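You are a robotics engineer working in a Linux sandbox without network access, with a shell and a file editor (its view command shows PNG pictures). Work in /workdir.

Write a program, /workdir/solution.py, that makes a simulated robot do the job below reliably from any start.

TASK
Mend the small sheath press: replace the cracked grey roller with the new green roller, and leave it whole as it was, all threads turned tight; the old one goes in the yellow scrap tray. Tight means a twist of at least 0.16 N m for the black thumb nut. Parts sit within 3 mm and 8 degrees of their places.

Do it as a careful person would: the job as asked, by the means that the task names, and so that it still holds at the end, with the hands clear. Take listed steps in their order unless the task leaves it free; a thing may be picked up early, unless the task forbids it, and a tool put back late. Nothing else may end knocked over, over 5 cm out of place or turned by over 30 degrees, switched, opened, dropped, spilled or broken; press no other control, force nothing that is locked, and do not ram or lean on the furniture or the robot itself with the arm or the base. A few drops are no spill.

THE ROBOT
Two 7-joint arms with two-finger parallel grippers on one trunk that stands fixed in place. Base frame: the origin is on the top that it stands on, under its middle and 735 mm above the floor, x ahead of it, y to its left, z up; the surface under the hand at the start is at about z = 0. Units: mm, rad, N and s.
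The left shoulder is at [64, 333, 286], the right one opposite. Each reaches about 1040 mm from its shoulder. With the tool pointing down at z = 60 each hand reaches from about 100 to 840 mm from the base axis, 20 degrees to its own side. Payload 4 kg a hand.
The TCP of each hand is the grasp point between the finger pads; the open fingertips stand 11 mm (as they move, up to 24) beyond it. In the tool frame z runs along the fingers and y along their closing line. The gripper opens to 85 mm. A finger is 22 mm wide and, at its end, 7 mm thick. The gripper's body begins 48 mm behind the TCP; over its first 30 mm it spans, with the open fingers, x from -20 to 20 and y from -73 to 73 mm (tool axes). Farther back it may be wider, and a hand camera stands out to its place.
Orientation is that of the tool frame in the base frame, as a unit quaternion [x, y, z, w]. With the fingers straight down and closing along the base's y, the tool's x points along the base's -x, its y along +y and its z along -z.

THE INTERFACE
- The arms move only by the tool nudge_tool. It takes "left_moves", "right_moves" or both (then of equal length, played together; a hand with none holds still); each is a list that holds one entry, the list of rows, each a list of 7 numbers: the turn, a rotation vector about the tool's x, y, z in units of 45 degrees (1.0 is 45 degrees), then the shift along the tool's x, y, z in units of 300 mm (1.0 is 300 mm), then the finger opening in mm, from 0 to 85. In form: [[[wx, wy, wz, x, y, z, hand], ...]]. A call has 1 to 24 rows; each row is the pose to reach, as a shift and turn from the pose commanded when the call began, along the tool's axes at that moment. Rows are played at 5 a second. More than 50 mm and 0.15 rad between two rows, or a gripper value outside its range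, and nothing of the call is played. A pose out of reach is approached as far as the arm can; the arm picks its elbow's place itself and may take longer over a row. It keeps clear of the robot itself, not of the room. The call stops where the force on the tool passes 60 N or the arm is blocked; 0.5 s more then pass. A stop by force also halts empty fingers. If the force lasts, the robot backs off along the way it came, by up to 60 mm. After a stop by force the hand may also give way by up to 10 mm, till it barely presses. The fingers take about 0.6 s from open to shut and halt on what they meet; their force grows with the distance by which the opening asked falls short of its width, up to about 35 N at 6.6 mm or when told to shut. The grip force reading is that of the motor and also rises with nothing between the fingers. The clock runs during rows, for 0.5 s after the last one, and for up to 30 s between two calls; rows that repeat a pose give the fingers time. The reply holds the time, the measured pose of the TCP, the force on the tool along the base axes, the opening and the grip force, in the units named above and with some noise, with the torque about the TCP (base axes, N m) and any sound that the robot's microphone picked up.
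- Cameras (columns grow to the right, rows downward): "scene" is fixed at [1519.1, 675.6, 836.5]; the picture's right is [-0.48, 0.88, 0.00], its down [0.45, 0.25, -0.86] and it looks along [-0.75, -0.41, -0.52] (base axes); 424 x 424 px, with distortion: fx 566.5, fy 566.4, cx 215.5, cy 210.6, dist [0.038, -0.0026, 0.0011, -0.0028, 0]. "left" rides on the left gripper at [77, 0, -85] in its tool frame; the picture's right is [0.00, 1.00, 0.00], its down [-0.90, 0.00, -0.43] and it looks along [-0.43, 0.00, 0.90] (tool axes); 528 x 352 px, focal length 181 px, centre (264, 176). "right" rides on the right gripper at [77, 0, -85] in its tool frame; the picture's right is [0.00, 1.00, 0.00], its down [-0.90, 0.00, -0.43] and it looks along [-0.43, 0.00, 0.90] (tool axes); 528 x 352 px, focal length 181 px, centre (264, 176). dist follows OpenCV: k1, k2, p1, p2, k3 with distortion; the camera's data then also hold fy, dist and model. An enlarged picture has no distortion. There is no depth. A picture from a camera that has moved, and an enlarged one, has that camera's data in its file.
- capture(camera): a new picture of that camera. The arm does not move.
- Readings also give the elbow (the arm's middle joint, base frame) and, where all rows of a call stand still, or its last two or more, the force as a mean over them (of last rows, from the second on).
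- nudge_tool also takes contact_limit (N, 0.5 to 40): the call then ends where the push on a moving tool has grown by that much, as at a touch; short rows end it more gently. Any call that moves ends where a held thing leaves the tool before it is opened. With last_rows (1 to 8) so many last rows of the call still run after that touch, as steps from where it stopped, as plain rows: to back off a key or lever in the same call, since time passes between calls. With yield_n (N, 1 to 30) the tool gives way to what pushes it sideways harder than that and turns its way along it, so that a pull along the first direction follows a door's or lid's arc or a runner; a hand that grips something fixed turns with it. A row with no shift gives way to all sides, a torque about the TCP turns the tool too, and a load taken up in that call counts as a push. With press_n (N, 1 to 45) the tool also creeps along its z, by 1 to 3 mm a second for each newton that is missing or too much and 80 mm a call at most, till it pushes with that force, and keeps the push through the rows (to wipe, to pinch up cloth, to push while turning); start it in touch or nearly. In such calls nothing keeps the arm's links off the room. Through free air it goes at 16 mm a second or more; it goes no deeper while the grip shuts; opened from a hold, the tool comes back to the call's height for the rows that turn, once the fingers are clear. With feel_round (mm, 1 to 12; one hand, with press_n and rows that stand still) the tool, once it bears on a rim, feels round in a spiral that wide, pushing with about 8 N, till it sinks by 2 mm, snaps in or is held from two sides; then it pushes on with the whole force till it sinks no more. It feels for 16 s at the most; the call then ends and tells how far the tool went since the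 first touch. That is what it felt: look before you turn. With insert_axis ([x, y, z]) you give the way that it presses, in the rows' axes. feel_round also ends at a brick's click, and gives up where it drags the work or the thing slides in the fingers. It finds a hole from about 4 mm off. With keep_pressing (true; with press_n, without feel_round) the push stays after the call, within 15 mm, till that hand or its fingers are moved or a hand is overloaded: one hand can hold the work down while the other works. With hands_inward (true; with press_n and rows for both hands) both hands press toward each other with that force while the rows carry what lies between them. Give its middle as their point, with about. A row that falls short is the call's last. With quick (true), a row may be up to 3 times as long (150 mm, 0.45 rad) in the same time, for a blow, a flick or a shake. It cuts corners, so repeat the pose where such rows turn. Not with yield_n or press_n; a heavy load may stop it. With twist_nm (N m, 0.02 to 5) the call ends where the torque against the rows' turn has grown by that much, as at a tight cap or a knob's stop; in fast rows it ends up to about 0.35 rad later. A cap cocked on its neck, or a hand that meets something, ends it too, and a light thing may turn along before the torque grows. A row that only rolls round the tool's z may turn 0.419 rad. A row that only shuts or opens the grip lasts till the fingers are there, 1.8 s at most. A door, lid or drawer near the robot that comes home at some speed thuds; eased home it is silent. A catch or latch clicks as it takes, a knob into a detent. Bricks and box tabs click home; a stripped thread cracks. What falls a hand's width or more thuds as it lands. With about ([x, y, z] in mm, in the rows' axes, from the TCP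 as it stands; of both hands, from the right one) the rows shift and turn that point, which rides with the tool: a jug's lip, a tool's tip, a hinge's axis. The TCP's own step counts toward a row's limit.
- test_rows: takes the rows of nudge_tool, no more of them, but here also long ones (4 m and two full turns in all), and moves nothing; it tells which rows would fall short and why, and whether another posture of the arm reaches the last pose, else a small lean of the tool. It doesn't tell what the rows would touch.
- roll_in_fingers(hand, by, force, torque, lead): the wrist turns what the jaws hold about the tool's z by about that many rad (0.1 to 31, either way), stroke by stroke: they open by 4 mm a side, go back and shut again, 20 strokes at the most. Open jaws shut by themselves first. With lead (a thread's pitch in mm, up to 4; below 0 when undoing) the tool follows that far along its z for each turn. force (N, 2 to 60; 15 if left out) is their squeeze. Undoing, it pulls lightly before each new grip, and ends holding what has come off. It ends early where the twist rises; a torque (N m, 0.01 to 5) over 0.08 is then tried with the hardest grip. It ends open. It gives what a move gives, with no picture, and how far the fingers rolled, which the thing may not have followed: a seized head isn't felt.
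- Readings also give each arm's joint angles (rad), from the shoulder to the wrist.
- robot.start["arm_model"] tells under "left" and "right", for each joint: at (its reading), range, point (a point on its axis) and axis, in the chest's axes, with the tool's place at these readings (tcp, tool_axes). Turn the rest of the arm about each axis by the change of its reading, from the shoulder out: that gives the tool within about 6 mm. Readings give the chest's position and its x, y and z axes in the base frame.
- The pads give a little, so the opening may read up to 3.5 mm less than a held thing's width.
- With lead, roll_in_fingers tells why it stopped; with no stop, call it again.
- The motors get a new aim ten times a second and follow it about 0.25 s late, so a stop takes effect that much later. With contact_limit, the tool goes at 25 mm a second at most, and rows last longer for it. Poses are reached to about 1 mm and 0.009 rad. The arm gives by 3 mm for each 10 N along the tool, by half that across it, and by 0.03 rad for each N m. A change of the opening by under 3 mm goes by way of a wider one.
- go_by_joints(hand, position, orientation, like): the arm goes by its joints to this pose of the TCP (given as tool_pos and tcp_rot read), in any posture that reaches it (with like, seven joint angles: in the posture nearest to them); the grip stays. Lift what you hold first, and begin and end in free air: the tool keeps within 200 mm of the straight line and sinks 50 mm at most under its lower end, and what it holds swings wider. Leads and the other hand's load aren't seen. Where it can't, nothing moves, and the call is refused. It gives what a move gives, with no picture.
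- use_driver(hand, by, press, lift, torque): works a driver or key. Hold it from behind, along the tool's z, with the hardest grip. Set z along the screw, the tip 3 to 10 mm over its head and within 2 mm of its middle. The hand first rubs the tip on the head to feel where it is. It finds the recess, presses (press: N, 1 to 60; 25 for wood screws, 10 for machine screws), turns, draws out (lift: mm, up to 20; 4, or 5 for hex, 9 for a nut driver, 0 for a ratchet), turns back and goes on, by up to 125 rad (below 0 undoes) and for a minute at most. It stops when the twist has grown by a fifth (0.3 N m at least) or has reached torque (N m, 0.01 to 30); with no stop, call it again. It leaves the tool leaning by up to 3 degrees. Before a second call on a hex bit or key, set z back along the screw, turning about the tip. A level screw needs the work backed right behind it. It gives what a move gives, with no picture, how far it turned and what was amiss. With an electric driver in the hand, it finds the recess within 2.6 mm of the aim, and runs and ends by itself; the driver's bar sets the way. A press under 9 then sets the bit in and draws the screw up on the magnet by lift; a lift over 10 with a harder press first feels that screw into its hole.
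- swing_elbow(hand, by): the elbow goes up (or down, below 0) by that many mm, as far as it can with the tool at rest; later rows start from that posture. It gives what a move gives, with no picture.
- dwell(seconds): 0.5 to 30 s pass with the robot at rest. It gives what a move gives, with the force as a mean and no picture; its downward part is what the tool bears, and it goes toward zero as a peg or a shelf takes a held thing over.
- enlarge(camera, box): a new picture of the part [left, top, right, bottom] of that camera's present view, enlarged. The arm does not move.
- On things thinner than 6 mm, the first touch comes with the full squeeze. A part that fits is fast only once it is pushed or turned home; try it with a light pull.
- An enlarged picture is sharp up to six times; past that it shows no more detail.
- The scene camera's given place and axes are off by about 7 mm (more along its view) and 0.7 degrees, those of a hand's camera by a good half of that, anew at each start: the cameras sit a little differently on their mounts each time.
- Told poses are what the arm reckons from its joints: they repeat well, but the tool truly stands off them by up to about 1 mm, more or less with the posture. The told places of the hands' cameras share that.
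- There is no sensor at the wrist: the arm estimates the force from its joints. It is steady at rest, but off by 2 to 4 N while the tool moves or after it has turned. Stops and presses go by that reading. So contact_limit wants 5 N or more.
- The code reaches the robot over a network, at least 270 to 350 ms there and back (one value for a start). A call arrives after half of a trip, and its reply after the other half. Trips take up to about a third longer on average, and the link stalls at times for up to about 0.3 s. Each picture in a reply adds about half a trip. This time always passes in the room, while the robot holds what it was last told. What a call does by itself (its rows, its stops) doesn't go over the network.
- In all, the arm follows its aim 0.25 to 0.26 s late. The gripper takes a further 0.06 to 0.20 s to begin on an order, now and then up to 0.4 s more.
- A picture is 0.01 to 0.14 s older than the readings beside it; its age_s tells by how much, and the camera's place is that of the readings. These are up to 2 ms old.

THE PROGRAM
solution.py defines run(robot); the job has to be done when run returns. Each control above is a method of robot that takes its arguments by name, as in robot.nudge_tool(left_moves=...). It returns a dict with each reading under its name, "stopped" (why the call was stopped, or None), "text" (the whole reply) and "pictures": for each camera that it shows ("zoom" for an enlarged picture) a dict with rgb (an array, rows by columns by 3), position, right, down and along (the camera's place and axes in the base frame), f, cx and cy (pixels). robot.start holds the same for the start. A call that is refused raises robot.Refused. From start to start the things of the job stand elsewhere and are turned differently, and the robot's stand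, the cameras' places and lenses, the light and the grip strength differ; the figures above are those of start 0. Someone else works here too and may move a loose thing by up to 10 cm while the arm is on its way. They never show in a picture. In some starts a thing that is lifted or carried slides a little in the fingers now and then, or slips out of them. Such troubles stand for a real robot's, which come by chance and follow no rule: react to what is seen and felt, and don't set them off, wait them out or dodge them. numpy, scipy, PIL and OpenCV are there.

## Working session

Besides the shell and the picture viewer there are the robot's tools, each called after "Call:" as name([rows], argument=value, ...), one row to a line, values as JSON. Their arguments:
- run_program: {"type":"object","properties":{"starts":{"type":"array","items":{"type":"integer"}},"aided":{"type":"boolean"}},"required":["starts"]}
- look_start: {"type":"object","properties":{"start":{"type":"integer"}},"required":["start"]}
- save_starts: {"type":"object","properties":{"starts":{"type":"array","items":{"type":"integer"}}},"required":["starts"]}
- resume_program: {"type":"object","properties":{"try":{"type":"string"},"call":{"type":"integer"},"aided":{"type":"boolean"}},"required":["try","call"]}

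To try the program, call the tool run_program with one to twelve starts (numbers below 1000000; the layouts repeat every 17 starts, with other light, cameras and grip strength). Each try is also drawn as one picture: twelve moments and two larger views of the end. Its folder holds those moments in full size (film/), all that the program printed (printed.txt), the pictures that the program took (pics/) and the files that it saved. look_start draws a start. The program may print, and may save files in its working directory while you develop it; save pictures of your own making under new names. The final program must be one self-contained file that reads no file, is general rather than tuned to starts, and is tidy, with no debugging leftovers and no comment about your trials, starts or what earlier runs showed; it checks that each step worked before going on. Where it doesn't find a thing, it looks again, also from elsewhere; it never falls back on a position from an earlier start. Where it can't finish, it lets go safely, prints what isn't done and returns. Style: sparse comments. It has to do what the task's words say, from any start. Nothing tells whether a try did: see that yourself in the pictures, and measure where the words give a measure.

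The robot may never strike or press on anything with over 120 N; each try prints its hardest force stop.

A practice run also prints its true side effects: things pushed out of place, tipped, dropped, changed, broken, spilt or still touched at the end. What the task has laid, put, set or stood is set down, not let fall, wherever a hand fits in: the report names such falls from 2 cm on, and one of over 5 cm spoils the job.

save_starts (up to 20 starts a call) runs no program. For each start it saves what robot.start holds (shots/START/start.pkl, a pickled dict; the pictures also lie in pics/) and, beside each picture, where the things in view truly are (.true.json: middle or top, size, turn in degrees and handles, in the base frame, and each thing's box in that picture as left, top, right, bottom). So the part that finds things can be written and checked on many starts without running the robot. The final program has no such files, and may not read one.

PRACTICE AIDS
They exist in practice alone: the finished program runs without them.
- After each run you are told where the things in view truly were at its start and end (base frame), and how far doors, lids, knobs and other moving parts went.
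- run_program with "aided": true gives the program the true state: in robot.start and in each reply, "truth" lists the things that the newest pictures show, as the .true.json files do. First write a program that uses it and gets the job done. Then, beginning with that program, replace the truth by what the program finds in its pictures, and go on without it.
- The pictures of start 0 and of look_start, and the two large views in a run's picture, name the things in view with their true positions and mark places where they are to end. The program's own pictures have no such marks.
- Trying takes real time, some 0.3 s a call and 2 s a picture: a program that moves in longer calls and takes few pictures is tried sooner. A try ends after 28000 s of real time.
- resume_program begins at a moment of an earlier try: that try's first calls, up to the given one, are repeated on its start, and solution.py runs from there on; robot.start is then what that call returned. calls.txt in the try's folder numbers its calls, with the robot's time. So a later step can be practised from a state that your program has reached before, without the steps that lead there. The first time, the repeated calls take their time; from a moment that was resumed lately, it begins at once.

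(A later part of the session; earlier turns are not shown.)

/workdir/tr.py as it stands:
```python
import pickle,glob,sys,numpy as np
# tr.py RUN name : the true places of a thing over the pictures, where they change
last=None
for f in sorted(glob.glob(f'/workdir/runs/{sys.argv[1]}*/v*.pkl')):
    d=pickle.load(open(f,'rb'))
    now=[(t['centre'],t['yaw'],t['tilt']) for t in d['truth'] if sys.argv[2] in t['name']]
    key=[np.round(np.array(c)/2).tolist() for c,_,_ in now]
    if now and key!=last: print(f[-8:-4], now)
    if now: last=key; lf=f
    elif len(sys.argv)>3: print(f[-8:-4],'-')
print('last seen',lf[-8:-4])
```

```bash
cd /workdir && ./lg 015_start2 272 300 | cut -c1-200;  ./lg 015_start2 628 735 | grep -v "nudge" | cut -c1-200; ./lg 015_start2 634 640| cut -c1-200; python3 tr.py 015_start2 nut;  python3 tr.py 015_start2 cracked
```

```text
 276.3 40 roll_ 0 {'by': -31, 'lead': -1.25, 'force': 30} [465.3 179.1 215.9 -160.3 -0.2 0.3] F [0.8, 5.8, -3.4] w 29.2 it has come off its thread and is still held fingers rolled: -12.915 strokes: 5
 277.6 41 nudge 2 {'cl': 12} [465.1 179.4 225.3 -160.4 -0.1 0.3] F [1.3, 1.0, -1.7] w 29.2 
 277.6 hold 42 near nut 0.88 [0.2 0. -20.4 0. -0. -0.1] true [465.0, 179.0, 204.0] -118.0 tilt 0 err [-0. 0.2 0.8]
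 277.6 spot [-275. 155. 8.] 0.0
 282.2 43 nudge 22 [384.4 257.2 252.1 99.5 0.5 -0.1] F [-0.4, -3.8, 1.4] w 0.0 stopped in row 16 (left hand): the held thing left the tool; the commanded pose is now the measured one heard: thud
 282.2 ## a move was stopped (stopped in row 16 (left hand): the held thing left the tool; the commanded pose is now the measured one)
 282.2 spot [-275. 155. 8.] 0.0
 286.4 44 nudge 14 [305.3 334.8 100.6 0.1 0.1 0.3] F [0.2, -5.0, 2.8] w 0.0 
 286.4 ## the near nut has slipped out
 287.8 45 nudge 1 [305.3 334.7 100.7 0.1 0.1 0.3] F [-0.1, -5.1, 2.7] w 6.0 
 289.9 46 nudge 6 {'cl': 15} [305.3 334.6 126.2 0.1 0.1 0.3] F [0.0, -0.5, -1.2] w 6.0 
 291.0 47 nudge 1 [305.5 334.5 160.7 0.1 -0. 0.3] F [0.1, -0.9, -0.9] w 6.0 
 291.0 plan [0. 0. 0.] [0. 0. 18.5 0. 0. -0.] 46 0.0
 292.6 48 nudge 1 [304.8 335.4 159. 0.1 0.1 -0.2] F [-0.1, -1.1, 0.3] w 46.0 
 292.6 track 49 near nut 0.01 [305.5 335. 80.2 0.1 0.1 0.3] true [388.0, 270.0, 20.0] -122.0 tilt 180 err [-82.5 65. 60.2]
 294.4 50 nudge 1 [306.3 334.5 201.9 0. 0. -0.2] F [0.3, -0.3, 1.1] w 84.8 
 294.4 track 52 near nut 0.87 [387.9 271.9 19.4 -0.1 -0.1 -0.] true [388.0, 270.0, 20.0] -122.0 tilt 180 err [-0.1 1.9 -0.6]
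 294.4 scan near nut True 0.3
 294.4 plan [-15. 0. 0.] [0. 0. 18.5 0. 0. -0.] 46 0.0
 297.5 53 nudge 4 [386.9 271.4 97.6 -15.1 0.5 0.1] F [0.0, 0.4, 0.2] w 46.0 
 297.5 track 54 near nut 0.82 [389.5 270.5 18.2 -0.1 -0.5 0.] true [388.0, 270.0, 20.0] -122.0 tilt 180 err [1.5 0.5 -1.8]
 297.5 ## the near nut cannot be gripped where it lies
 297.5 ## undoing the far nut
 297.5 plan [0. 0. 0.] [0. 0. 18.5 0. 0. -0.] 46 0.0
 628.9 track 134 grey roller 0.79 [579.8 180.6 107.2 0.4 1. 0.] true [579.0, 178.0, 108.0] 180.0 tilt 8 err [0.8 2.6 -0.8]
 639.0 ## the grey roller has slipped out
 646.6 track 144 scrap tray 0.81 [265.9 169.1 13.1 -0.2 -0.3 0.] true [265.0, 168.0, 27.0] -180.0 tilt 0 err [0.9 1.1 1.1]
 646.6 scan scrap tray True 3.3
 646.6 plan [0. 0. 0.] [0. 0. 14. 0. 0. -0.] 56 0.0
 653.3 track 146 grey roller 0.53 [581.8 173.9 155.4 0.2 3.2 0.] true [581.0, 179.0, 108.0] -180.0 tilt 1 err [0.8 -5.1 47.4]
 653.3 plan [0. 0. 0.] [0. 0. 14. 0. 0. -0.] 56 0.0
 655.5 track 148 grey roller 0.55 [582. 171.6 157.8 -0.7 3.1 -0.] true [581.0, 179.0, 108.0] -180.0 tilt 1 err [1. -7.4 49.8]
 662.0 ## the fingers missed the grey roller
 669.3 track 157 scrap tray 0.79 [265.8 169.3 13.1 -0.2 -0.3 0.] true [265.0, 168.0, 27.0] -180.0 tilt 0 err [0.8 1.3 1.1]
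 669.3 scan scrap tray True 3.4
 669.3 plan [0. 0. 0.] [0. 0. 14. 0. 0. -0.] 56 0.0
 677.1 track 159 grey roller 0.47 [592.2 173.8 153.7 -1.3 -8.7 0.1] true [581.0, 179.0, 108.0] -180.0 tilt 1 err [11.2 -5.2 45.7]
 677.1 plan [0. 0. 0.] [2.4 0. 13.8 -0. 10. -0.] 56 0.0
 679.4 track 161 grey roller 0.58 [584.9 172. 164.7 -1.7 5.9 0.] true [581.0, 179.0, 108.0] -180.0 tilt 1 err [3.9 -7. 56.7]
 679.4 plan [0. 0. 0.] [0. 0. 14. 0. 0. -0.] 56 0.0
 682.4 track 163 grey roller 0.45 [584.9 172. 164.7 -1.7 5.9 0.] true [581.0, 179.0, 108.0] -180.0 tilt 1 err [3.9 -7. 56.7]
 685.0 track 166 grey roller 0.38 [701.9 25. 20.4 174.9 -0. -0.] true [581.0, 179.0, 108.0] -180.0 tilt 1 err [120.9 -154. -87.6]
 685.0 track 167 grey roller 0.33 [689.9 28. 20.4 174.9 -0. -0.] true [581.0, 179.0, 108.0] -180.0 tilt 1 err [108.9 -151. -87.6]
 685.0 track 168 grey roller 0.41 [677.9 28. 20.4 174.9 -0. -0.] true [581.0, 179.0, 108.0] -180.0 tilt 1 err [96.9 -151. -87.6]
 685.0 track 169 grey roller 0.44 [701.9 28. 20.4 -0.1 0. 0.] true [581.0, 179.0, 108.0] -180.0 tilt 1 err [120.9 -151. -87.6]
 685.0 scan grey roller False 3.7
 694.5 track 172 grey roller 0.31 [725.9 28. 20.4 174.9 -0. -0.] true [581.0, 179.0, 108.0] -180.0 tilt 1 err [144.9 -151. -87.6]
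 694.5 track 173 grey roller 0.33 [755.9 25. 20.4 174.9 -0. -0.] true [581.0, 179.0, 108.0] -180.0 tilt 1 err [174.9 -154. -87.6]
 694.5 track 174 grey roller 0.32 [743.9 28. 20.4 174.9 -0. -0.] true [581.0, 179.0, 108.0] -180.0 tilt 1 err [162.9 -151. -87.6]
 694.5 track 175 grey roller 0.34 [749.9 28. 20.4 -0.1 0. 0.] true [581.0, 179.0, 108.0] -180.0 tilt 1 err [168.9 -151. -87.6]
 694.5 scan grey roller False 4.2
 706.5 track 178 grey roller 0.34 [614.9 28. 20.4 -0.1 0. 0.] true [581.0, 179.0, 108.0] -180.0 tilt 1 err [33.9 -151. -87.6]
 706.5 track 179 grey roller 0.41 [620.9 61. 32.4 -0.1 0. 0.] true [581.0, 179.0, 108.0] -180.0 tilt 1 err [39.9 -118. -75.6]
 706.5 track 180 grey roller 0.37 [629.9 28. 20.4 -0.1 0. 0.] true [581.0, 179.0, 108.0] -180.0 tilt 1 err [48.9 -151. -87.6]
 706.5 track 181 grey roller 0.41 [647.9 61. 32.4 -0.1 0. 0.] true [581.0, 179.0, 108.0] -180.0 tilt 1 err [66.9 -118. -75.6]
 706.5 scan grey roller False 4.4
 716.4 track 184 grey roller 0.26 [480.5 23.2 20.4 174.9 -0. -0.] true [581.0, 179.0, 108.0] -180.0 tilt 1 err [-100.5 -155.8 -87.6]
 716.4 track 185 grey roller 0.48 [588. 58.9 16.9 180. 1.3 0.] true [581.0, 179.0, 108.0] -180.0 tilt 1 err [7. -120.1 -91.1]
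 716.4 scan grey roller True 3.3
 716.4 plan [180. 0. 15.] [0. 0. 14. 0. 0. -0.] 56 0.1
 722.9 track 187 grey roller 0.52 [590.3 54.2 22.3 -179.9 -4.6 -0.] true [581.0, 179.0, 108.0] -180.0 tilt 1 err [9.3 -124.8 -85.7]
 722.9 plan [180. 0. 0.] [0. 0. 14. 0. 0. -0.] 56 0.0
 725.1 track 189 grey roller 0.44 [590.3 54.2 22.3 -179.9 -4.6 -0.] true [581.0, 179.0, 108.0] -180.0 tilt 1 err [9.3 -124.8 -85.7]
 727.5 track 192 grey roller 0.53 [689. 18.8 7.7 175.1 11.9 0.] true [581.0, 179.0, 108.0] -180.0 tilt 1 err [108. -160.2 -100.3]
 727.5 scan grey roller True 2.9
 727.5 ## the grey roller does not stay in its place
 734.5 track 195 scrap tray 0.79 [265.9 169.3 13.3 -0.2 -0.3 0.] true [265.0, 168.0, 27.0] -180.0 tilt 0 err [0.8 1.2 1.3]
 734.5 scan scrap tray True 3.1
 734.5 plan [180. 0. 12.] [31.5 0. 16.9 -0. 5. -0.] 56 1.1
 635.6 137 nudge 1 [580. 179.6 121.1 0.5 0.1 -0.5] F [0.5, -1.6, 1.0] w 40.0 
 639.0 138 nudge 10 {'cl': 12} [580.1 180.7 167.6 0.3 0. -0.] F [-0.3, 0.6, -0.8] w 0.0 stopped in row 10 (left hand): the held thing left the tool; the commanded pose is now the measured one
 639.0 ## the grey roller has slipped out
0005 [([695.0, 179.0, 182.0], -180.0, 0), ([465.0, 179.0, 182.0], -180.0, 0)]
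0042 [([695.0, 179.0, 182.0], -180.0, 0), ([465.0, 179.0, 204.0], -118.0, 0)]
0049 [([695.0, 179.0, 182.0], -180.0, 0), ([388.0, 270.0, 20.0], -122.0, 180)]
0065 [([695.0, 178.0, 204.0], -67.0, 0), ([388.0, 270.0, 20.0], -122.0, 180)]
0068 [([350.0, 334.0, 80.0], 143.0, 0), ([388.0, 270.0, 20.0], -122.0, 180)]
0070 [([350.0, 334.0, 40.0], 142.0, 0), ([388.0, 270.0, 20.0], -122.0, 180)]
0076 [([350.0, 334.0, 20.0], 142.0, 0), ([388.0, 270.0, 20.0], -122.0, 180)]
last seen 0236
0005 [([580.0, 178.0, 108.0], -180.0, 1)]
0123 [([579.0, 179.0, 108.0], -180.0, 7)]
0132 [([579.0, 178.0, 108.0], -180.0, 9)]
0143 [([581.0, 179.0, 108.0], -180.0, 1)]
0218 [([581.0, 178.0, 108.0], -180.0, 6)]
last seen 0236
```

```bash
cd /workdir && ls && wc -l src/*.py && cat build.sh && cat src/a_head.py src/b_shapes.py src/c_models.py
```

```text
build.sh
dev
final.py
lg
mkresume.py
mont.py
pics
runs
shots
show_truth.py
solution.py
src
start0
tr.py
vm.py
vv.py
   70 src/a_head.py
  132 src/b_shapes.py
  140 src/c_models.py
  221 src/d_vision.py
  114 src/e_arm.py
  363 src/f_cell.py
  209 src/g_job.py
 1249 total
#!/bin/sh
cd /workdir
cat src/[a-z]_*.py > final.py
if [ "$1" = final ]; then cp final.py solution.py; else cat final.py dev/trace.py $1 > solution.py; fi
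python3 -c "import ast;ast.parse(open('solution.py').read())" && wc -l final.py
import copy
import functools
import itertools

import cv2
import numpy as np
from scipy.spatial.transform import Rotation

X, Y, Z = np.eye(3)


def turn(vector):
    return Rotation.from_rotvec(vector).as_matrix()


def turn_vector(matrix):
    return Rotation.from_matrix(matrix).as_rotvec()


def frame(place=(0, 0, 0), axes=np.eye(3)):
    pose = np.eye(4)
    pose[:3, :3], pose[:3, 3] = axes, place
    return pose


def shift(x=0.0, y=0.0, z=0.0):
    return frame((x, y, z))


def spin(axis, degrees):
    return frame(axes=turn(axis * np.radians(degrees)))


def inverse(pose):
    return np.linalg.inv(pose)


def apply(pose, points):
    return np.asarray(points) @ pose[:3, :3].T + pose[:3, 3]


def norm(vectors):
    return np.linalg.norm(vectors, axis=-1)


def unit(vectors):
    return vectors / (norm(vectors)[..., None] + 1e-12)


def angle(a, b):
    return np.degrees(np.arccos(np.clip(unit(a) @ unit(b), -1, 1)))


def spread(low, high, step):
    count = max(int((high - low) / step), 1)
    return low + (high - low) * (np.arange(count) + 0.5) / count


def grid(step, *halves):
    axes = [np.arange(-(half // step), half // step + 1) * float(step) for half in halves]
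    return np.stack(np.meshgrid(*axes), -1).reshape(-1, len(halves))


def sides(*span):
    return [np.multiply(span, sign) for sign in (-1, 1)]


def about(half):
    return -half, half


class Box:
    def __init__(self, x, y, z, colour=None, sharp=True):
        self.low, self.high = np.sort([x, y, z], axis=1).T.astype(float)
        self.colour, self.sharp = colour, sharp

    def edges(self, eye, step):
        for k in range(3):
            i, j = (k + 1) % 3, (k + 2) % 3
            along = spread(self.low[k], self.high[k], step)
            for a, b in itertools.product((self.low[i], self.high[i]), (self.low[j], self.high[j])):
                points = np.empty((len(along), 3))
                points[:, k], points[:, i], points[:, j] = along, a, b
                yield points, np.tile(np.eye(3)[k], (len(along), 1))

    def entry(self, eye, rays):
        """The part of each ray's length at which it enters the shape, or infinity."""
        a, b = (self.low - eye) / rays, (self.high - eye) / rays
        near, far = np.minimum(a, b).max(1), np.maximum(a, b).min(1)
        return np.where((near < far) & (far > 0), near, np.inf)

    def gap(self, points):
        beyond = np.maximum(self.low - points, points - self.high)
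        return norm(np.maximum(beyond, 0)) + np.minimum(beyond.max(-1), 0)


class Rod(Box):
    """A cylinder along the given axis that fills its box."""

    def __init__(self, axis, radius, span, colour=None, at=(0, 0, 0), bore=0, bevel=0.0, sharp=True):
        limits = [np.add(at[k], span if k == axis else (-radius, radius)) for k in range(3)]
        super().__init__(*limits, colour, sharp)
        self.k, self.radius, self.bore, self.bevel = axis, radius, bore, bevel
        self.axis = np.eye(3)[axis]
        self.middle = (self.low + self.high) / 2
        self.half = (self.high - self.low)[axis] / 2

    def edges(self, eye, step):
        u, v = np.roll(self.axis, 1), np.roll(self.axis, 2)
        rims = [(self.radius - self.bevel / 2, self.half - self.bevel / 2)] + [(self.bore, self.half)] * bool(self.bore)
        for (radius, half), end in itertools.product(rims, (-1, 1)):
            a = spread(0, 2 * np.pi, min(step / radius, 0.6))[:, None]
            yield self.middle + end * half * self.axis + radius * (np.cos(a) * u + np.sin(a) * v), np.cos(a) * v - np.sin(a) * u
        out = (eye - self.middle) * (1 - self.axis)
        if norm(out) > self.radius:
            along = spread(self.bevel - self.half, self.half - self.bevel, step)[:, None] * self.axis
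            for side in (-1, 1):
                radial = turn(side * np.arccos(self.radius / norm(out)) * self.axis) @ unit(out)
                yield self.middle + self.radius * radial + along, np.tile(self.axis, (len(along), 1))

    def entry(self, eye, rays):
        start = eye - self.middle
        o, d = start * (1 - self.axis), rays * (1 - self.axis)
        a, b = (d * d).sum(1), d @ o
        square = b * b - a * (o @ o - (self.radius - self.bevel / 2) ** 2)
        root = np.sqrt(np.maximum(square, 0))
        ends = (np.array([[-1], [1]]) * (self.half - self.bevel / 2) - start[self.k]) / rays[:, self.k]
        near, far = np.maximum((-b - root) / a, ends.min(0)), np.minimum((-b + root) / a, ends.max(0))
        return np.where((square > 0) & (near < far) & (far > 0), near, np.inf)

    def gap(self, points):
        local = points - self.middle
        beyond = np.stack([norm(local * (1 - self.axis)) - self.radius, abs(local[..., self.k]) - self.half], -1)
        return norm(np.maximum(beyond, 0)) + np.minimum(beyond.max(-1), 0)


class Seam(Box):
    """A line on a surface: a box with no thickness."""

    def edges(self, eye, step):
        length = norm(self.high - self.low)
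        along = spread(0, length, step)[:, None]
        tangent = (self.high - self.low) / length
        yield self.low + along * tangent, np.tile(tangent, (len(along), 1))


@functools.lru_cache(None)
def skeleton(shapes):
    lines = [points for shape in shapes for eye in 1e4 * np.eye(3) for points, _ in shape.edges(eye, 6)]
    return np.unique(np.concatenate(lines).round(1), axis=0)


class Thing:
    def __init__(self, shapes, pose):
        self.shapes, self.pose = shapes, pose

    @property
    def place(self):
        return self.pose[:3, 3]

    @property
    def points(self):
        return apply(self.pose, skeleton(tuple(self.shapes)))

    def at(self, pose):
        twin = copy.copy(self)
        twin.pose = pose
        return twin

    def entry(self, eye, points):
        back = inverse(self.pose)
        eye = apply(back, eye)
        rays = apply(back, points) - eye + 1e-7
        return np.array([shape.entry(eye, rays) for shape in self.shapes])

    def hides(self, eye, points):
        return (1 - self.entry(eye, points).min(0)) * norm(points - eye) > 0.5

    def edges(self, eye, step):
        local_eye = apply(inverse(self.pose), eye)
        pairs = [pair for shape in self.shapes if shape.sharp for pair in shape.edges(local_eye, step)]
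        points, tangents = (np.concatenate(column) for column in zip((np.empty((0, 3)),) * 2, *pairs))
        points, tangents = apply(self.pose, points), tangents @ self.pose[:3, :3].T
        shown = ~self.hides(eye, points)
        return points[shown], tangents[shown]

    def gap(self, points):
        local = apply(inverse(self.pose), points)
        return np.min([shape.gap(local) for shape in self.shapes], axis=0)

    def clear_of(self, others, margin):
        mine = self.points
        low, high = mine.min(0) - margin - 5, mine.max(0) + margin + 5
        for other in others:
            theirs = other.points
            if (theirs.min(0) > high).any() or (theirs.max(0) < low).any():
                continue
            theirs = theirs[((theirs > low) & (theirs < high)).all(1)]
            if other.gap(mine).min() < margin or self.gap(theirs).min(initial=margin) < margin:
                return False
        return True


# The press's frame has its origin on the work board, x along the rollers and the feed table towards +y.
STUD_X, SLOT_X, STUD_TOP, FRAME_TOP = 115, 78, 172, 117.7
PRESS = (
    [Box(x, y, (12, FRAME_TOP), 'blue') for x in sides(72.2, 83.8) for y in sides(12, 31.8)]
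    + [Box(x, y, (102, FRAME_TOP), 'blue') for x in sides(84.2, 104.2) for y in sides(22.3, 31.8)]
    + [Box(x, about(31.8), (102, FRAME_TOP), 'blue') for x in sides(104.2, 125.8)]
    + [Box(about(109), about(49.8), (0, 12), 'blue'), Box(about(71), (24, 74), (74.6, 75.6), 'steel')]
    + [Rod(2, 4, (FRAME_TOP, STUD_TOP), at=(x, 0, 0), bevel=1) for x in about(STUD_X)]
    + [Rod(0, 20, about(66), 'steel', at=(0, 0, 56), bevel=1.5)]
)
FITTED_PARTS = (
    [Box(about(132), about(13), (151.5, 161.5), 'steel'), Rod(0, 20, about(66), 'grey', at=(0, 0, 96))]
    + [Rod(2, 14.6, (167, 178), 'black', at=(x, 0, 0)) for x in about(STUD_X)]
)
BOARD = Box((-415, 385), (-136, 199), (-12, 0), 'board')
GROUND = [BOARD, Box((-500, 600), (-300, 210), (-40, -12))]
CRANK_AND_CHOCKS = [Rod(0, 48, (-182, -126), at=(0, 0, 56)), Box(about(120), about(62), (0, 12))]
PEGS = [Box(x, y, (0, 22)) for x in ((278, 286), (306, 314)) for y in sides(73, 81)]
DOWN = spin(X, 180)


class Part(Thing):
    """A loose thing. Upright, it has its z up and its origin `base` above the ground.

    It is gripped along its y, where it is `width` wide, with the TCP `grip` above its origin.
    On its way down to its seat it first meets the press with its origin at the height `mouth`."""

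    offset, unevenness, tilts, leans, most_lean = 0, 0, (0,), (0,), 12
    slack = (3, 3, 1, 1.5, 1.5, 5)

    def __init__(self, name, seat=None, spot=None):
        self.name, self.seat, self.spot = name, seat, spot
        self.pose = None

    def rests(self):
        """The ways in which it may lie on level ground."""
        return [spin(Z, yaw) @ shift(z=self.base) for yaw in range(0, 180, self.yaw_step)]

    def twins(self):
        """The changes of its frame that leave it looking the same."""
        return [np.eye(4), spin(Z, 180)]

    def grasp(self, lean=0, along=0, shallow=0):
        """A place of the tool in its frame."""
        contact = max(self.grip - 18, 0)
        return shift(self.offset + along, 0, contact) @ spin(Y, lean) @ shift(z=self.grip - contact + shallow) @ DOWN

    def grasps(self):
        return [(abs(lean) / 10, self.grasp(lean)) for lean in range(-60, 61, 10)]


class Nut(Part):
    shapes = [Rod(2, 14.6, (-3, 8), 'black', bore=4), Rod(2, 9, (-8, -3), sharp=False)]
    width, grip, base, yaw_step, mouth = 29.5, 18.5, 8, 180, STUD_TOP + 8
    slack = (3, 3, 1, 1.5, 1.5, 0)
    pitch, thread_start = 1.25, 177.6

    def twins(self):
        return [spin(Z, yaw) for yaw in range(0, 360, 15)]


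class Spring(Part):
    shapes = [Rod(2, 10.8, about(10), 'red', bore=5, bevel=1)]
    width, grip, base, yaw_step, mouth = 21.6, 20, 10, 180, 158
    slack, twins = Nut.slack, Nut.twins


class Bar(Part):
    shapes = [Box(about(132), about(13), about(4.9), 'steel')] + [Rod(2, 5.2, about(4.9), at=(x, 0, 0)) for x in about(STUD_X)]
    width, grip, base, yaw_step, mouth = 26, 20.8, 5, 3, STUD_TOP + 5
    slack = (3, 3, 1, 2, 0.5, 2)
    offset = 22  # This brings one of its holes under the camera.

    def grasps(self):
        return [(abs(lean) / 10 + abs(along) / 20, self.grasp(lean, along))
                for lean in range(-40, 41, 10) for along in range(-80, 41, 20)]


class Block(Part):
    bare = (
        [Box(x, about(15.9), (5, 26), 'brass') for x in sides(7.1, 10.6)]
        + [Box(about(7.1), about(10.2), (0, 26), 'brass'), Rod(2, 3.5, (26, 42.5), 'brass')]
    )
    shapes = sprung = bare + [Rod(2, 11.5, (26, 46), 'red', sharp=False)]
    width, grip, base, yaw_step, mouth = 32, 38.2, 0, 15, FRAME_TOP
    slack, tilts = (3, 3, 1, 4, 4, 5), (-10, 0, 10)
    spring_seat = shift(z=36)


class Roller(Part):
    width, grip, base, yaw_step, mouth = 40, 14, 20, 5, FRAME_TOP + 10
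    slack = (3, 3, 3, 0, 4, 3)
    unevenness, tilts, leans, most_lean = 12, (-10, -5, 0, 5, 10), (-15, 0, 15), 42

    def __init__(self, colour, seat, spot):
        super().__init__(f'{colour} roller', seat, spot)
        self.shapes = [Rod(0, 19.9, about(66), colour, bevel=1.5), Rod(0, 13, about(71.2)), Rod(0, 9.9, about(83.5))]

    def twins(self):
        return [twin @ spin(X, roll) for twin in super().twins() for roll in range(-36, 37, 3)]

    def grasps(self):
        return [(abs(lean) / 30 + (along / 20) ** 2 + shallow / 2, self.grasp(lean, along, shallow))
                for lean in range(-45, 46, 5) for along in range(-45, 46, 15) for shallow in (0, 3, 5)]


class Tray(Part):
    shapes = (
        [Box(about(92), about(107), (0, 4), 'yellow', sharp=False)]
        + [Box(x, about(110), (0, 30), 'yellow') for x in sides(92, 95)]
        + [Box(about(95), y, (0, 30), 'yellow') for y in sides(107, 110)]
    )
    base, yaw_step, floor = 0, 4, 4


def fingertip(opening):
    return np.interp(opening, [0, 20, 30, 45, 60, 72, 85], [23.7, 23.8, 23.4, 21.6, 18.7, 15.5, 10.9])


@functools.lru_cache(None)
def hand(opening):
    half, tip = opening / 2, fingertip(opening)
    boxes = [(about(11), y, (tip - 37.3, tip - 3)) for y in sides(half, half + 6.6)]
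    boxes += [(about(8), y, (tip - 3, tip)) for y in sides(half, half + 6.6)]
    boxes += [(about(7.5), y, (tip - 37.3, tip - 8)) for y in sides(half + 6.6, half + 14)]
    boxes += [(about(14), y, (-48, tip - 36)) for y in sides(half + 3, half + 31)]
    boxes += [(about(20), about(73), (-80, -48)), (about(42), about(45), (-300, -62)), ((40, 100), about(25), (-120, -72))]
    return Thing([Box(*limits, sharp=False) for limits in boxes], np.eye(4))


def pad_seams(opening):
    half, tip = opening / 2, fingertip(opening)
    seams = []
    for sign in (-1, 1):
        inner, rubber, outer = sign * (half + np.array([0, 1.6, 6.6]))
        seams += [Seam((x, x), (y, y), (tip - 37.3, tip - 5)) for x, y in ((11, rubber), (11, outer), (-10.9, inner))]
        seams += [Seam(about(7), (inner, inner), (tip, tip)), Seam((11, 11), (rubber, outer), (tip - 37.3, tip - 37.3))]
    return seams
```

```bash
cd /workdir && cat src/d_vision.py src/e_arm.py
```

```text
LENS = frame((76.8, 0, -85), np.array([[0, 1, 0], [-0.9026, 0, -0.4305], [-0.4305, 0, 0.9026]]).T)
PICTURE, FOCAL = np.array([528, 352]), 180.8

# Ranges of log(red / green), log(blue / green) and log(green), all relative to the work board.
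COLOURS = {
    'blue': ((-0.6, -0.15), (0.25, 0.8), (-2.2, 0.1)),
    'green': ((-1.2, -0.4), (-0.8, -0.1), (-1.8, 0.4)),
    'red': ((0.65, 1.7), (-0.7, 0.3), (-2.8, -0.3)),
    'yellow': ((0.08, 0.32), (-1.9, -0.65), (-1.5, 0.5)),
    'brass': ((-0.05, 0.6), (-1.8, -0.45), (-2.2, 0.4)),
    'black': ((-0.1, 0.2), (-0.2, 0.3), (-3.5, -0.85)),
    'grey': ((-0.03, 0.12), (-0.08, 0.15), (-1.5, -0.2)),
    'steel': ((-0.12, 0.05), (0.03, 0.25), (-0.9, 0.8)),
    'board': ((-0.06, 0.08), (-0.17, 0.07), (-1.1, 0.6)),
}


class View:
    """An undistorted picture from the hand's camera."""

    mount = np.eye(4)
    white = np.array([170.0, 153, 123])

    def __init__(self, picture, opening):
        self.rgb = np.asarray(picture['rgb'], np.float32)
        self.tone = np.sqrt(self.rgb + 4)
        self.f, self.centre = picture['f'], np.array([picture['cx'], picture['cy']]) - 0.5
        axes = np.array([picture['right'], picture['down'], picture['along']]).T
        self.told = frame(picture['position'], Rotation.from_matrix(axes).as_matrix())
        self.tool = self.told @ inverse(LENS)
        self.hand = Thing(hand(round(opening)).shapes[:-1], self.tool)
        self.maps = {}

    @property
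    def camera(self):
        return self.told @ View.mount

    @property
    def eye(self):
        return self.camera[:3, 3]

    def pixels(self, points):
        local = apply(inverse(self.camera), points)
        return self.centre + self.f * local[..., :2] / np.maximum(local[..., 2:], 1)

    def within(self, pixels):
        return ((pixels > 3) & (pixels < np.array(self.rgb.shape[1::-1]) - 4)).all(-1)

    def scale(self, point):
        return self.f / max(apply(inverse(self.camera), point)[2], 40)

    def sample(self, image, points):
        pixels = np.float32(self.pixels(points)).reshape(len(points), -1, 2)
        return cv2.remap(image, pixels, None, cv2.INTER_LINEAR).reshape(points.shape[:-1] + image.shape[2:])

    def shown(self, points, others):
        keep = self.within(self.pixels(points))
        for other in [*others, self.hand]:
            keep[keep] = ~other.hides(self.eye, points[keep])
        return keep

    def outline(self, thing, others):
        """The thing's visible edge points, with their pixels and their normals in the picture."""
        scale = self.scale(thing.place)
        points, tangents = thing.edges(self.eye, np.clip(5 / scale, 1, 5))
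        pixels = self.pixels(points)
        along = self.pixels(points + 0.1 * tangents) - pixels
        keep = self.shown(points, others) & (norm(along) > 0.02 * scale)
        return points[keep], pixels[keep], unit(along[keep]) @ [[0, 1], [-1, 0]]

    def surface(self, thing, others):
        """Visible points on the thing's faces, with the colour that each should have."""
        corners = self.pixels(thing.points).clip(0, self.rgb.shape[1::-1])
        low, high = corners.min(0), corners.max(0) + 1
        pixels = (low + high) / 2 + grid(np.sqrt(np.prod(high - low) / 400), *(high - low) / 2)
        ends = apply(self.camera, np.c_[(pixels - self.centre) / self.f, np.ones(len(pixels))])
        entries = thing.entry(self.eye, ends)
        colours = np.array([shape.colour or '' for shape in thing.shapes])[entries.argmin(0)]
        hit = np.isfinite(entries.min(0)) & (colours != '')
        points = self.eye + (ends[hit] - self.eye) * entries.min(0)[hit, None]
        keep = self.shown(points, others)
        return points[keep], colours[hit][keep]

    def colour_map(self, colour):
        if colour not in self.maps:
            red, green, blue = np.log((cv2.GaussianBlur(self.rgb, None, 1) + 4) / (View.white + 4)).transpose(2, 0, 1)
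            excess = 0
            for value, (low, high) in zip((red - green, blue - green, green), COLOURS[colour]):
                excess += (np.maximum(np.maximum(low - value, value - high), 0) / (0.15 * (high - low))) ** 2
            self.maps[colour] = np.float32(np.exp(-excess))
        return self.maps[colour]

    def edge_map(self, blur):
        """Edge strength by doubled direction, spread over so many pixels."""
        key = round(2 * np.log2(max(blur, 1)))
        if key not in self.maps:
            tone = cv2.GaussianBlur(self.tone, None, 0.8)
            gx, gy = (cv2.Sobel(tone, -1, *order, ksize=3, scale=0.25) for order in ((1, 0), (0, 1)))
            field = np.stack([(gx * gx - gy * gy).sum(2), (2 * gx * gy).sum(2)], -1)
            field /= norm(field)[..., None] + 0.6 ** 2
            self.maps[key] = cv2.GaussianBlur(field, None, 2 ** (key / 2)) * 2 ** (key / 2) * 0.7
        return self.maps[key]

    def find_edges(self, pixels, normals, reach):
        """For each point, the way along its normal to the likeliest edge nearby, and that edge's strength."""
        half = int(2.5 * reach) + 4
        offsets = np.arange(-half, half + 1)
        line = pixels[:, None] + offsets[:, None] * normals[:, None]
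        along = normals[:, None, ::-1] * [1, -1]
        profile = np.mean([cv2.remap(self.tone, np.float32(line + k * along), None, cv2.INTER_LINEAR, None, cv2.BORDER_REPLICATE)
                           for k in (-2, -1, 0, 1, 2)], axis=0)
        slope = norm(profile[:, 2:] - profile[:, :-2])
        left, middle, right = slope[:, :-2], slope[:, 1:-1], slope[:, 2:]
        where = offsets[2:-2] + (0.5 * (right - left) / np.maximum(2 * middle - left - right, 1e-6)).clip(-1, 1)
        strength = np.where((middle >= left) & (middle > right), middle ** 2 / (middle ** 2 + 0.5 ** 2), 0)
        best = np.argmax(strength * np.exp(-0.5 * (where / reach) ** 2), axis=1)[:, None]
        return np.take_along_axis(where, best, 1)[:, 0], np.take_along_axis(strength, best, 1)[:, 0]

    def edge_scores(self, thing, shifts, step, others):
        points, _, normals = self.outline(thing, others)
        if len(points) < 8:
            return np.zeros(len(shifts))
        some = slice(None, None, len(points) // 120 + 1)
        points, (nx, ny) = points[some], normals[some].T
        found = self.sample(self.edge_map(0.5 * step * self.scale(thing.place)), points + shifts[:, None])
        return (found[..., 0] @ (nx * nx - ny * ny) + found[..., 1] @ (2 * nx * ny)) / len(points)

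    def colour_scores(self, thing, shifts, others):
        points, colours = self.surface(thing, others)
        scores = []
        for colour in set(colours):
            patch = points[colours == colour]
            patch = patch[::len(patch) // (50 if len(shifts) > 1 else 400) + 1]
            scores.append(self.sample(self.colour_map(colour), patch + shifts[:, None]).mean(1))
        return np.mean(scores or [np.zeros(len(shifts))], axis=0)

    def match(self, thing, others):
        """How well the thing's outline and colours agree with the picture, from 0 to 1."""
        points, pixels, normals = self.outline(thing, others)
        if len(points) < 12:
            return 0.0
        reach = max(0.5 * self.scale(thing.place), 1.2)
        offset, strength = self.find_edges(pixels, normals, reach)
        edges = np.mean(strength * np.exp(-0.5 * (offset / reach) ** 2))
        return edges * min(1, 0.3 + self.colour_scores(thing, np.zeros((1, 3)), others)[0])

    def guesses(self, thing, poses, shifts, step, others, count):
        """The best few of the poses, each tried at all the shifts."""
        ranked = []
        for pose in poses:
            trial = thing.at(pose)
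            scores = self.edge_scores(trial, shifts, step, others) * (0.3 + self.colour_scores(trial, shifts, others))
            for _ in range(count):
                best = scores.argmax()
                ranked.append((scores[best], frame(shifts[best]) @ pose))
                scores[norm(shifts - shifts[best]) < 3 * step] = -1
        chosen = []
        for _, pose in sorted(ranked, key=lambda entry: -entry[0]):
            if all(norm(apply(pose, 20 * np.eye(3)) - apply(other, 20 * np.eye(3))).max() > 3 * step for other in chosen):
                chosen.append(pose)
            if len(chosen) == count:
                break
        return chosen

    def likely(self, thing, shifts):
        """Those of the shifts that put the thing's middle most among its colour."""
        middle, breadth = thing.points.mean(0), np.ptp(skeleton(tuple(thing.shapes)), axis=0)[:2].mean()
        spread_out = cv2.GaussianBlur(self.colour_map(thing.shapes[0].colour), None, 0.2 * breadth * self.scale(middle))
        amount = self.sample(spread_out, middle + shifts)
        best = np.argsort(-amount)[:5000]
        return shifts[best[amount[best] > 0.005]]

    def refine(self, thing, poses, shifts, step, slack, others, count=2):
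        """The match and pose of the best fit found round the given poses."""
        trials = [thing.at(pose) for pose in self.guesses(thing, poses, shifts, step, others, count)]
        for trial in trials:
            fit([self], [trial], [slack], others, reach=step)
        return max(((self.match(trial, others), trial.pose) for trial in trials), key=lambda entry: entry[0])


def fit(views, things, slacks, others, reach, mount_slack=(0,) * 6, pads=()):
    """Moves the things, and the camera on its mount, so that their edges lie on those in the views.

    A slack holds the expected errors along and about a thing's own axes, in mm and degrees.
    Pads are pairs of a view and the finger pads in it."""
    slack = np.ravel(np.array([*slacks, mount_slack]) * [1, 1, 1, *np.radians([1, 1, 1])])
    stiffness = 1 / np.maximum(slack, 1e-6) ** 2
    total = np.zeros(len(slack))
    sightings = [(view, thing, k) for view in views for k, thing in enumerate(things)]
    sightings += [(view, thing, len(things)) for view, thing in pads]
    for width in [*np.geomspace(reach, 0.4, 6), 0.4, 0.4]:
        rows, errors, weights = [np.zeros((0, len(slack)))], [[]], [[]]
        for view, thing, k in sightings:
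            points, pixels, normals = view.outline(thing, [*things[:k], *things[k + 1:], *others])
            if not len(points):
                continue
            scale = view.scale(points.mean(0))
            offset, strength = view.find_edges(pixels, normals, max(width * scale, 1.2))
            local = apply(inverse(view.camera), points)
            pull = np.c_[normals, -(normals * local[:, :2]).sum(1) / local[:, 2]] * view.f / local[:, 2:]
            push = pull @ view.camera[:3, :3].T @ thing.pose[:3, :3]
            row = np.zeros((len(points), len(slack)))
            row[:, 6 * k:6 * k + 6] = np.c_[push, np.cross(apply(inverse(thing.pose), points), push)]
            row[:, -6:] = -np.c_[pull, np.cross(local, pull)]
            noise = max(0.8 * width * scale, 0.8)
            rows.append(row / noise)
            errors.append(offset / noise)
            weights.append(strength / 4)
        rows, errors, weights = np.concatenate(rows), np.concatenate(errors), np.concatenate(weights)
        step = np.zeros(len(slack))
        for _ in range(4):
            weighted = rows.T * weights / (1 + (errors - rows @ step) ** 2) ** 2
            step = np.linalg.solve(weighted @ rows + np.diag(stiffness), weighted @ errors - stiffness * total)
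        total += step
        *changes, mount_change = [frame(part[:3], turn(part[3:])) for part in step.reshape(-1, 6)]
        for thing, change in zip(things, changes):
            thing.pose = thing.pose @ change
        if any(mount_slack):
            View.mount = View.mount @ mount_change


class Trouble(Exception):
    """A step has not worked."""


def between(start, end, roll, step):
    """Poses from start to end, for a last joint that begins at roll and is to end near the middle of its range."""
    change = start[:3, :3].T @ end[:3, :3]
    axis = np.cross(Z, change[:, 2])
    swing = unit(axis) * np.arctan2(norm(axis), change[2, 2])
    rest = turn(-swing) @ change
    twist = np.arctan2(rest[1, 0], rest[0, 0])
    if abs(twist) > 0.6:
        twist = (twist + roll + np.pi) % (2 * np.pi) - np.pi - roll
    way = end[:3, 3] - start[:3, 3]
    count = int(max(norm(way) / step, np.hypot(twist, norm(swing)) / 0.135)) + 1
    return [frame(start[:3, 3] + way * k, start[:3, :3] @ turn(swing * k) @ turn(Z * twist * k))
            for k in np.arange(1, count + 1) / count]


class Arm:
    def __init__(self, robot, side, reading):
        self.robot, self.side = robot, side
        self.take_up(reading)
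        self.opening = min(self.width, 85)
        model = robot.start['arm_model'][side]
        shoulder, elbow, wrist = np.array(model['point'])[[1, 3, 5]]
        self.shoulder = reading['chest position'] + shoulder @ np.array(reading['chest axes'])
        self.links = norm(elbow - shoulder), norm(wrist - elbow), norm(model['tcp'] - wrist)

    def read(self, name):
        return np.array(self.reading[f'{self.side}_{name}'], float)

    @property
    def pose(self):
        return frame(self.read('tool_pos'), Rotation.from_quat(self.read('tcp_rot')).as_matrix())

    @property
    def width(self):
        return float(self.read('grip_width'))

    def take_up(self, reading):
        """Goes on from a pose that the robot chose."""
        self.reading = reading
        self.aim, self.readings = self.pose, 1

    def reaches(self, poses):
        upper, fore, tool = self.links
        along = poses[..., :3, 2]
        stretch = poses[..., :3, 3] - tool * along - self.shoulder
        length = norm(stretch)
        slope = np.arccos(np.clip((fore ** 2 + length ** 2 - upper ** 2) / (2 * fore * length), -1, 1))
        bend = np.arccos((unit(stretch) * along).sum(-1)) - 0.6 * slope
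        return (length > 245) & (length < upper + fore - 6) & (bend < 1.97)

    def path(self, start, end, step):
        return between(start, end, self.read('joint angles')[6], step)

    def play(self, poses, **options):
        """Runs through the poses, and tells why it stopped short if it did."""
        for first in range(0, len(poses), 22):
            part = poses[first:first + 22]
            changes = [inverse(self.aim) @ pose for pose in part]
            rows = [[*turn_vector(change[:3, :3]) / (np.pi / 4), *change[:3, 3] / 300, self.opening] for change in changes]
            self.reading = self.robot.nudge_tool(**{f'{self.side}_moves': [np.array(rows).tolist()]}, **options)
            stop = self.reading['stopped'] or 'out of reach' in self.reading['text'] and 'out of reach'
            if stop and "row's line" in stop:
                line = [pose for pair in zip([self.aim, *part], part) for pose in self.path(*pair, 0.2)]
                self.aim = min(line, key=lambda pose: norm(pose[:3, 3] - self.read('tool_pos')))
            elif stop or 'press_n' in options:
                self.take_up(self.reading)
            else:
                self.aim = part[-1]
            if stop:
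                return stop
        return None

    def sweep(self, poses):
        """Moves through free air, where the readings also tell what pose is being commanded."""
        stop = self.play(poses)
        if stop:
            raise Trouble(f'a move was stopped ({stop})')
        self.readings += 1
        error = inverse(self.aim) @ self.pose
        self.aim = self.aim @ frame(error[:3, 3] / self.readings, turn(turn_vector(error[:3, :3]) / self.readings))

    def move(self, pose, step=40):
        self.sweep(self.path(self.aim, pose, step))

    def probe(self, pose, force, step=4):
        """Moves gently, and tells whether something was met."""
        return bool(self.play(self.path(self.aim, pose, step), contact_limit=force))

    def grip(self, opening):
        self.opening = opening
        self.play([self.aim])

    def roll(self, **settings):
        self.take_up(self.robot.roll_in_fingers(hand=self.side, **settings))
        stop = self.reading['stopped'] or ''
        self.opening = 0 if 'still held' in stop else self.width
        return stop

    def look(self, points=None):
        """A view enlarged on the points, or of all that the camera shows."""
        size, middle = PICTURE, PICTURE / 2
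        if points is not None:
            local = apply(inverse(self.pose @ LENS @ View.mount), points)
            pixels = (middle + FOCAL * local[:, :2] / np.maximum(local[:, 2:], 1)).clip(0, PICTURE)
            size = PICTURE * np.clip((np.ptp(pixels, axis=0) / PICTURE).max(), 1 / 6, 1)
            middle = ((pixels.min(0) + pixels.max(0)) / 2).clip(size / 2, PICTURE - size / 2)
        box = np.r_[middle - size / 2, middle + size / 2].round().astype(int).tolist()
        return View(self.robot.enlarge(camera=self.side, box=box)['pictures']['zoom'], self.width)
```

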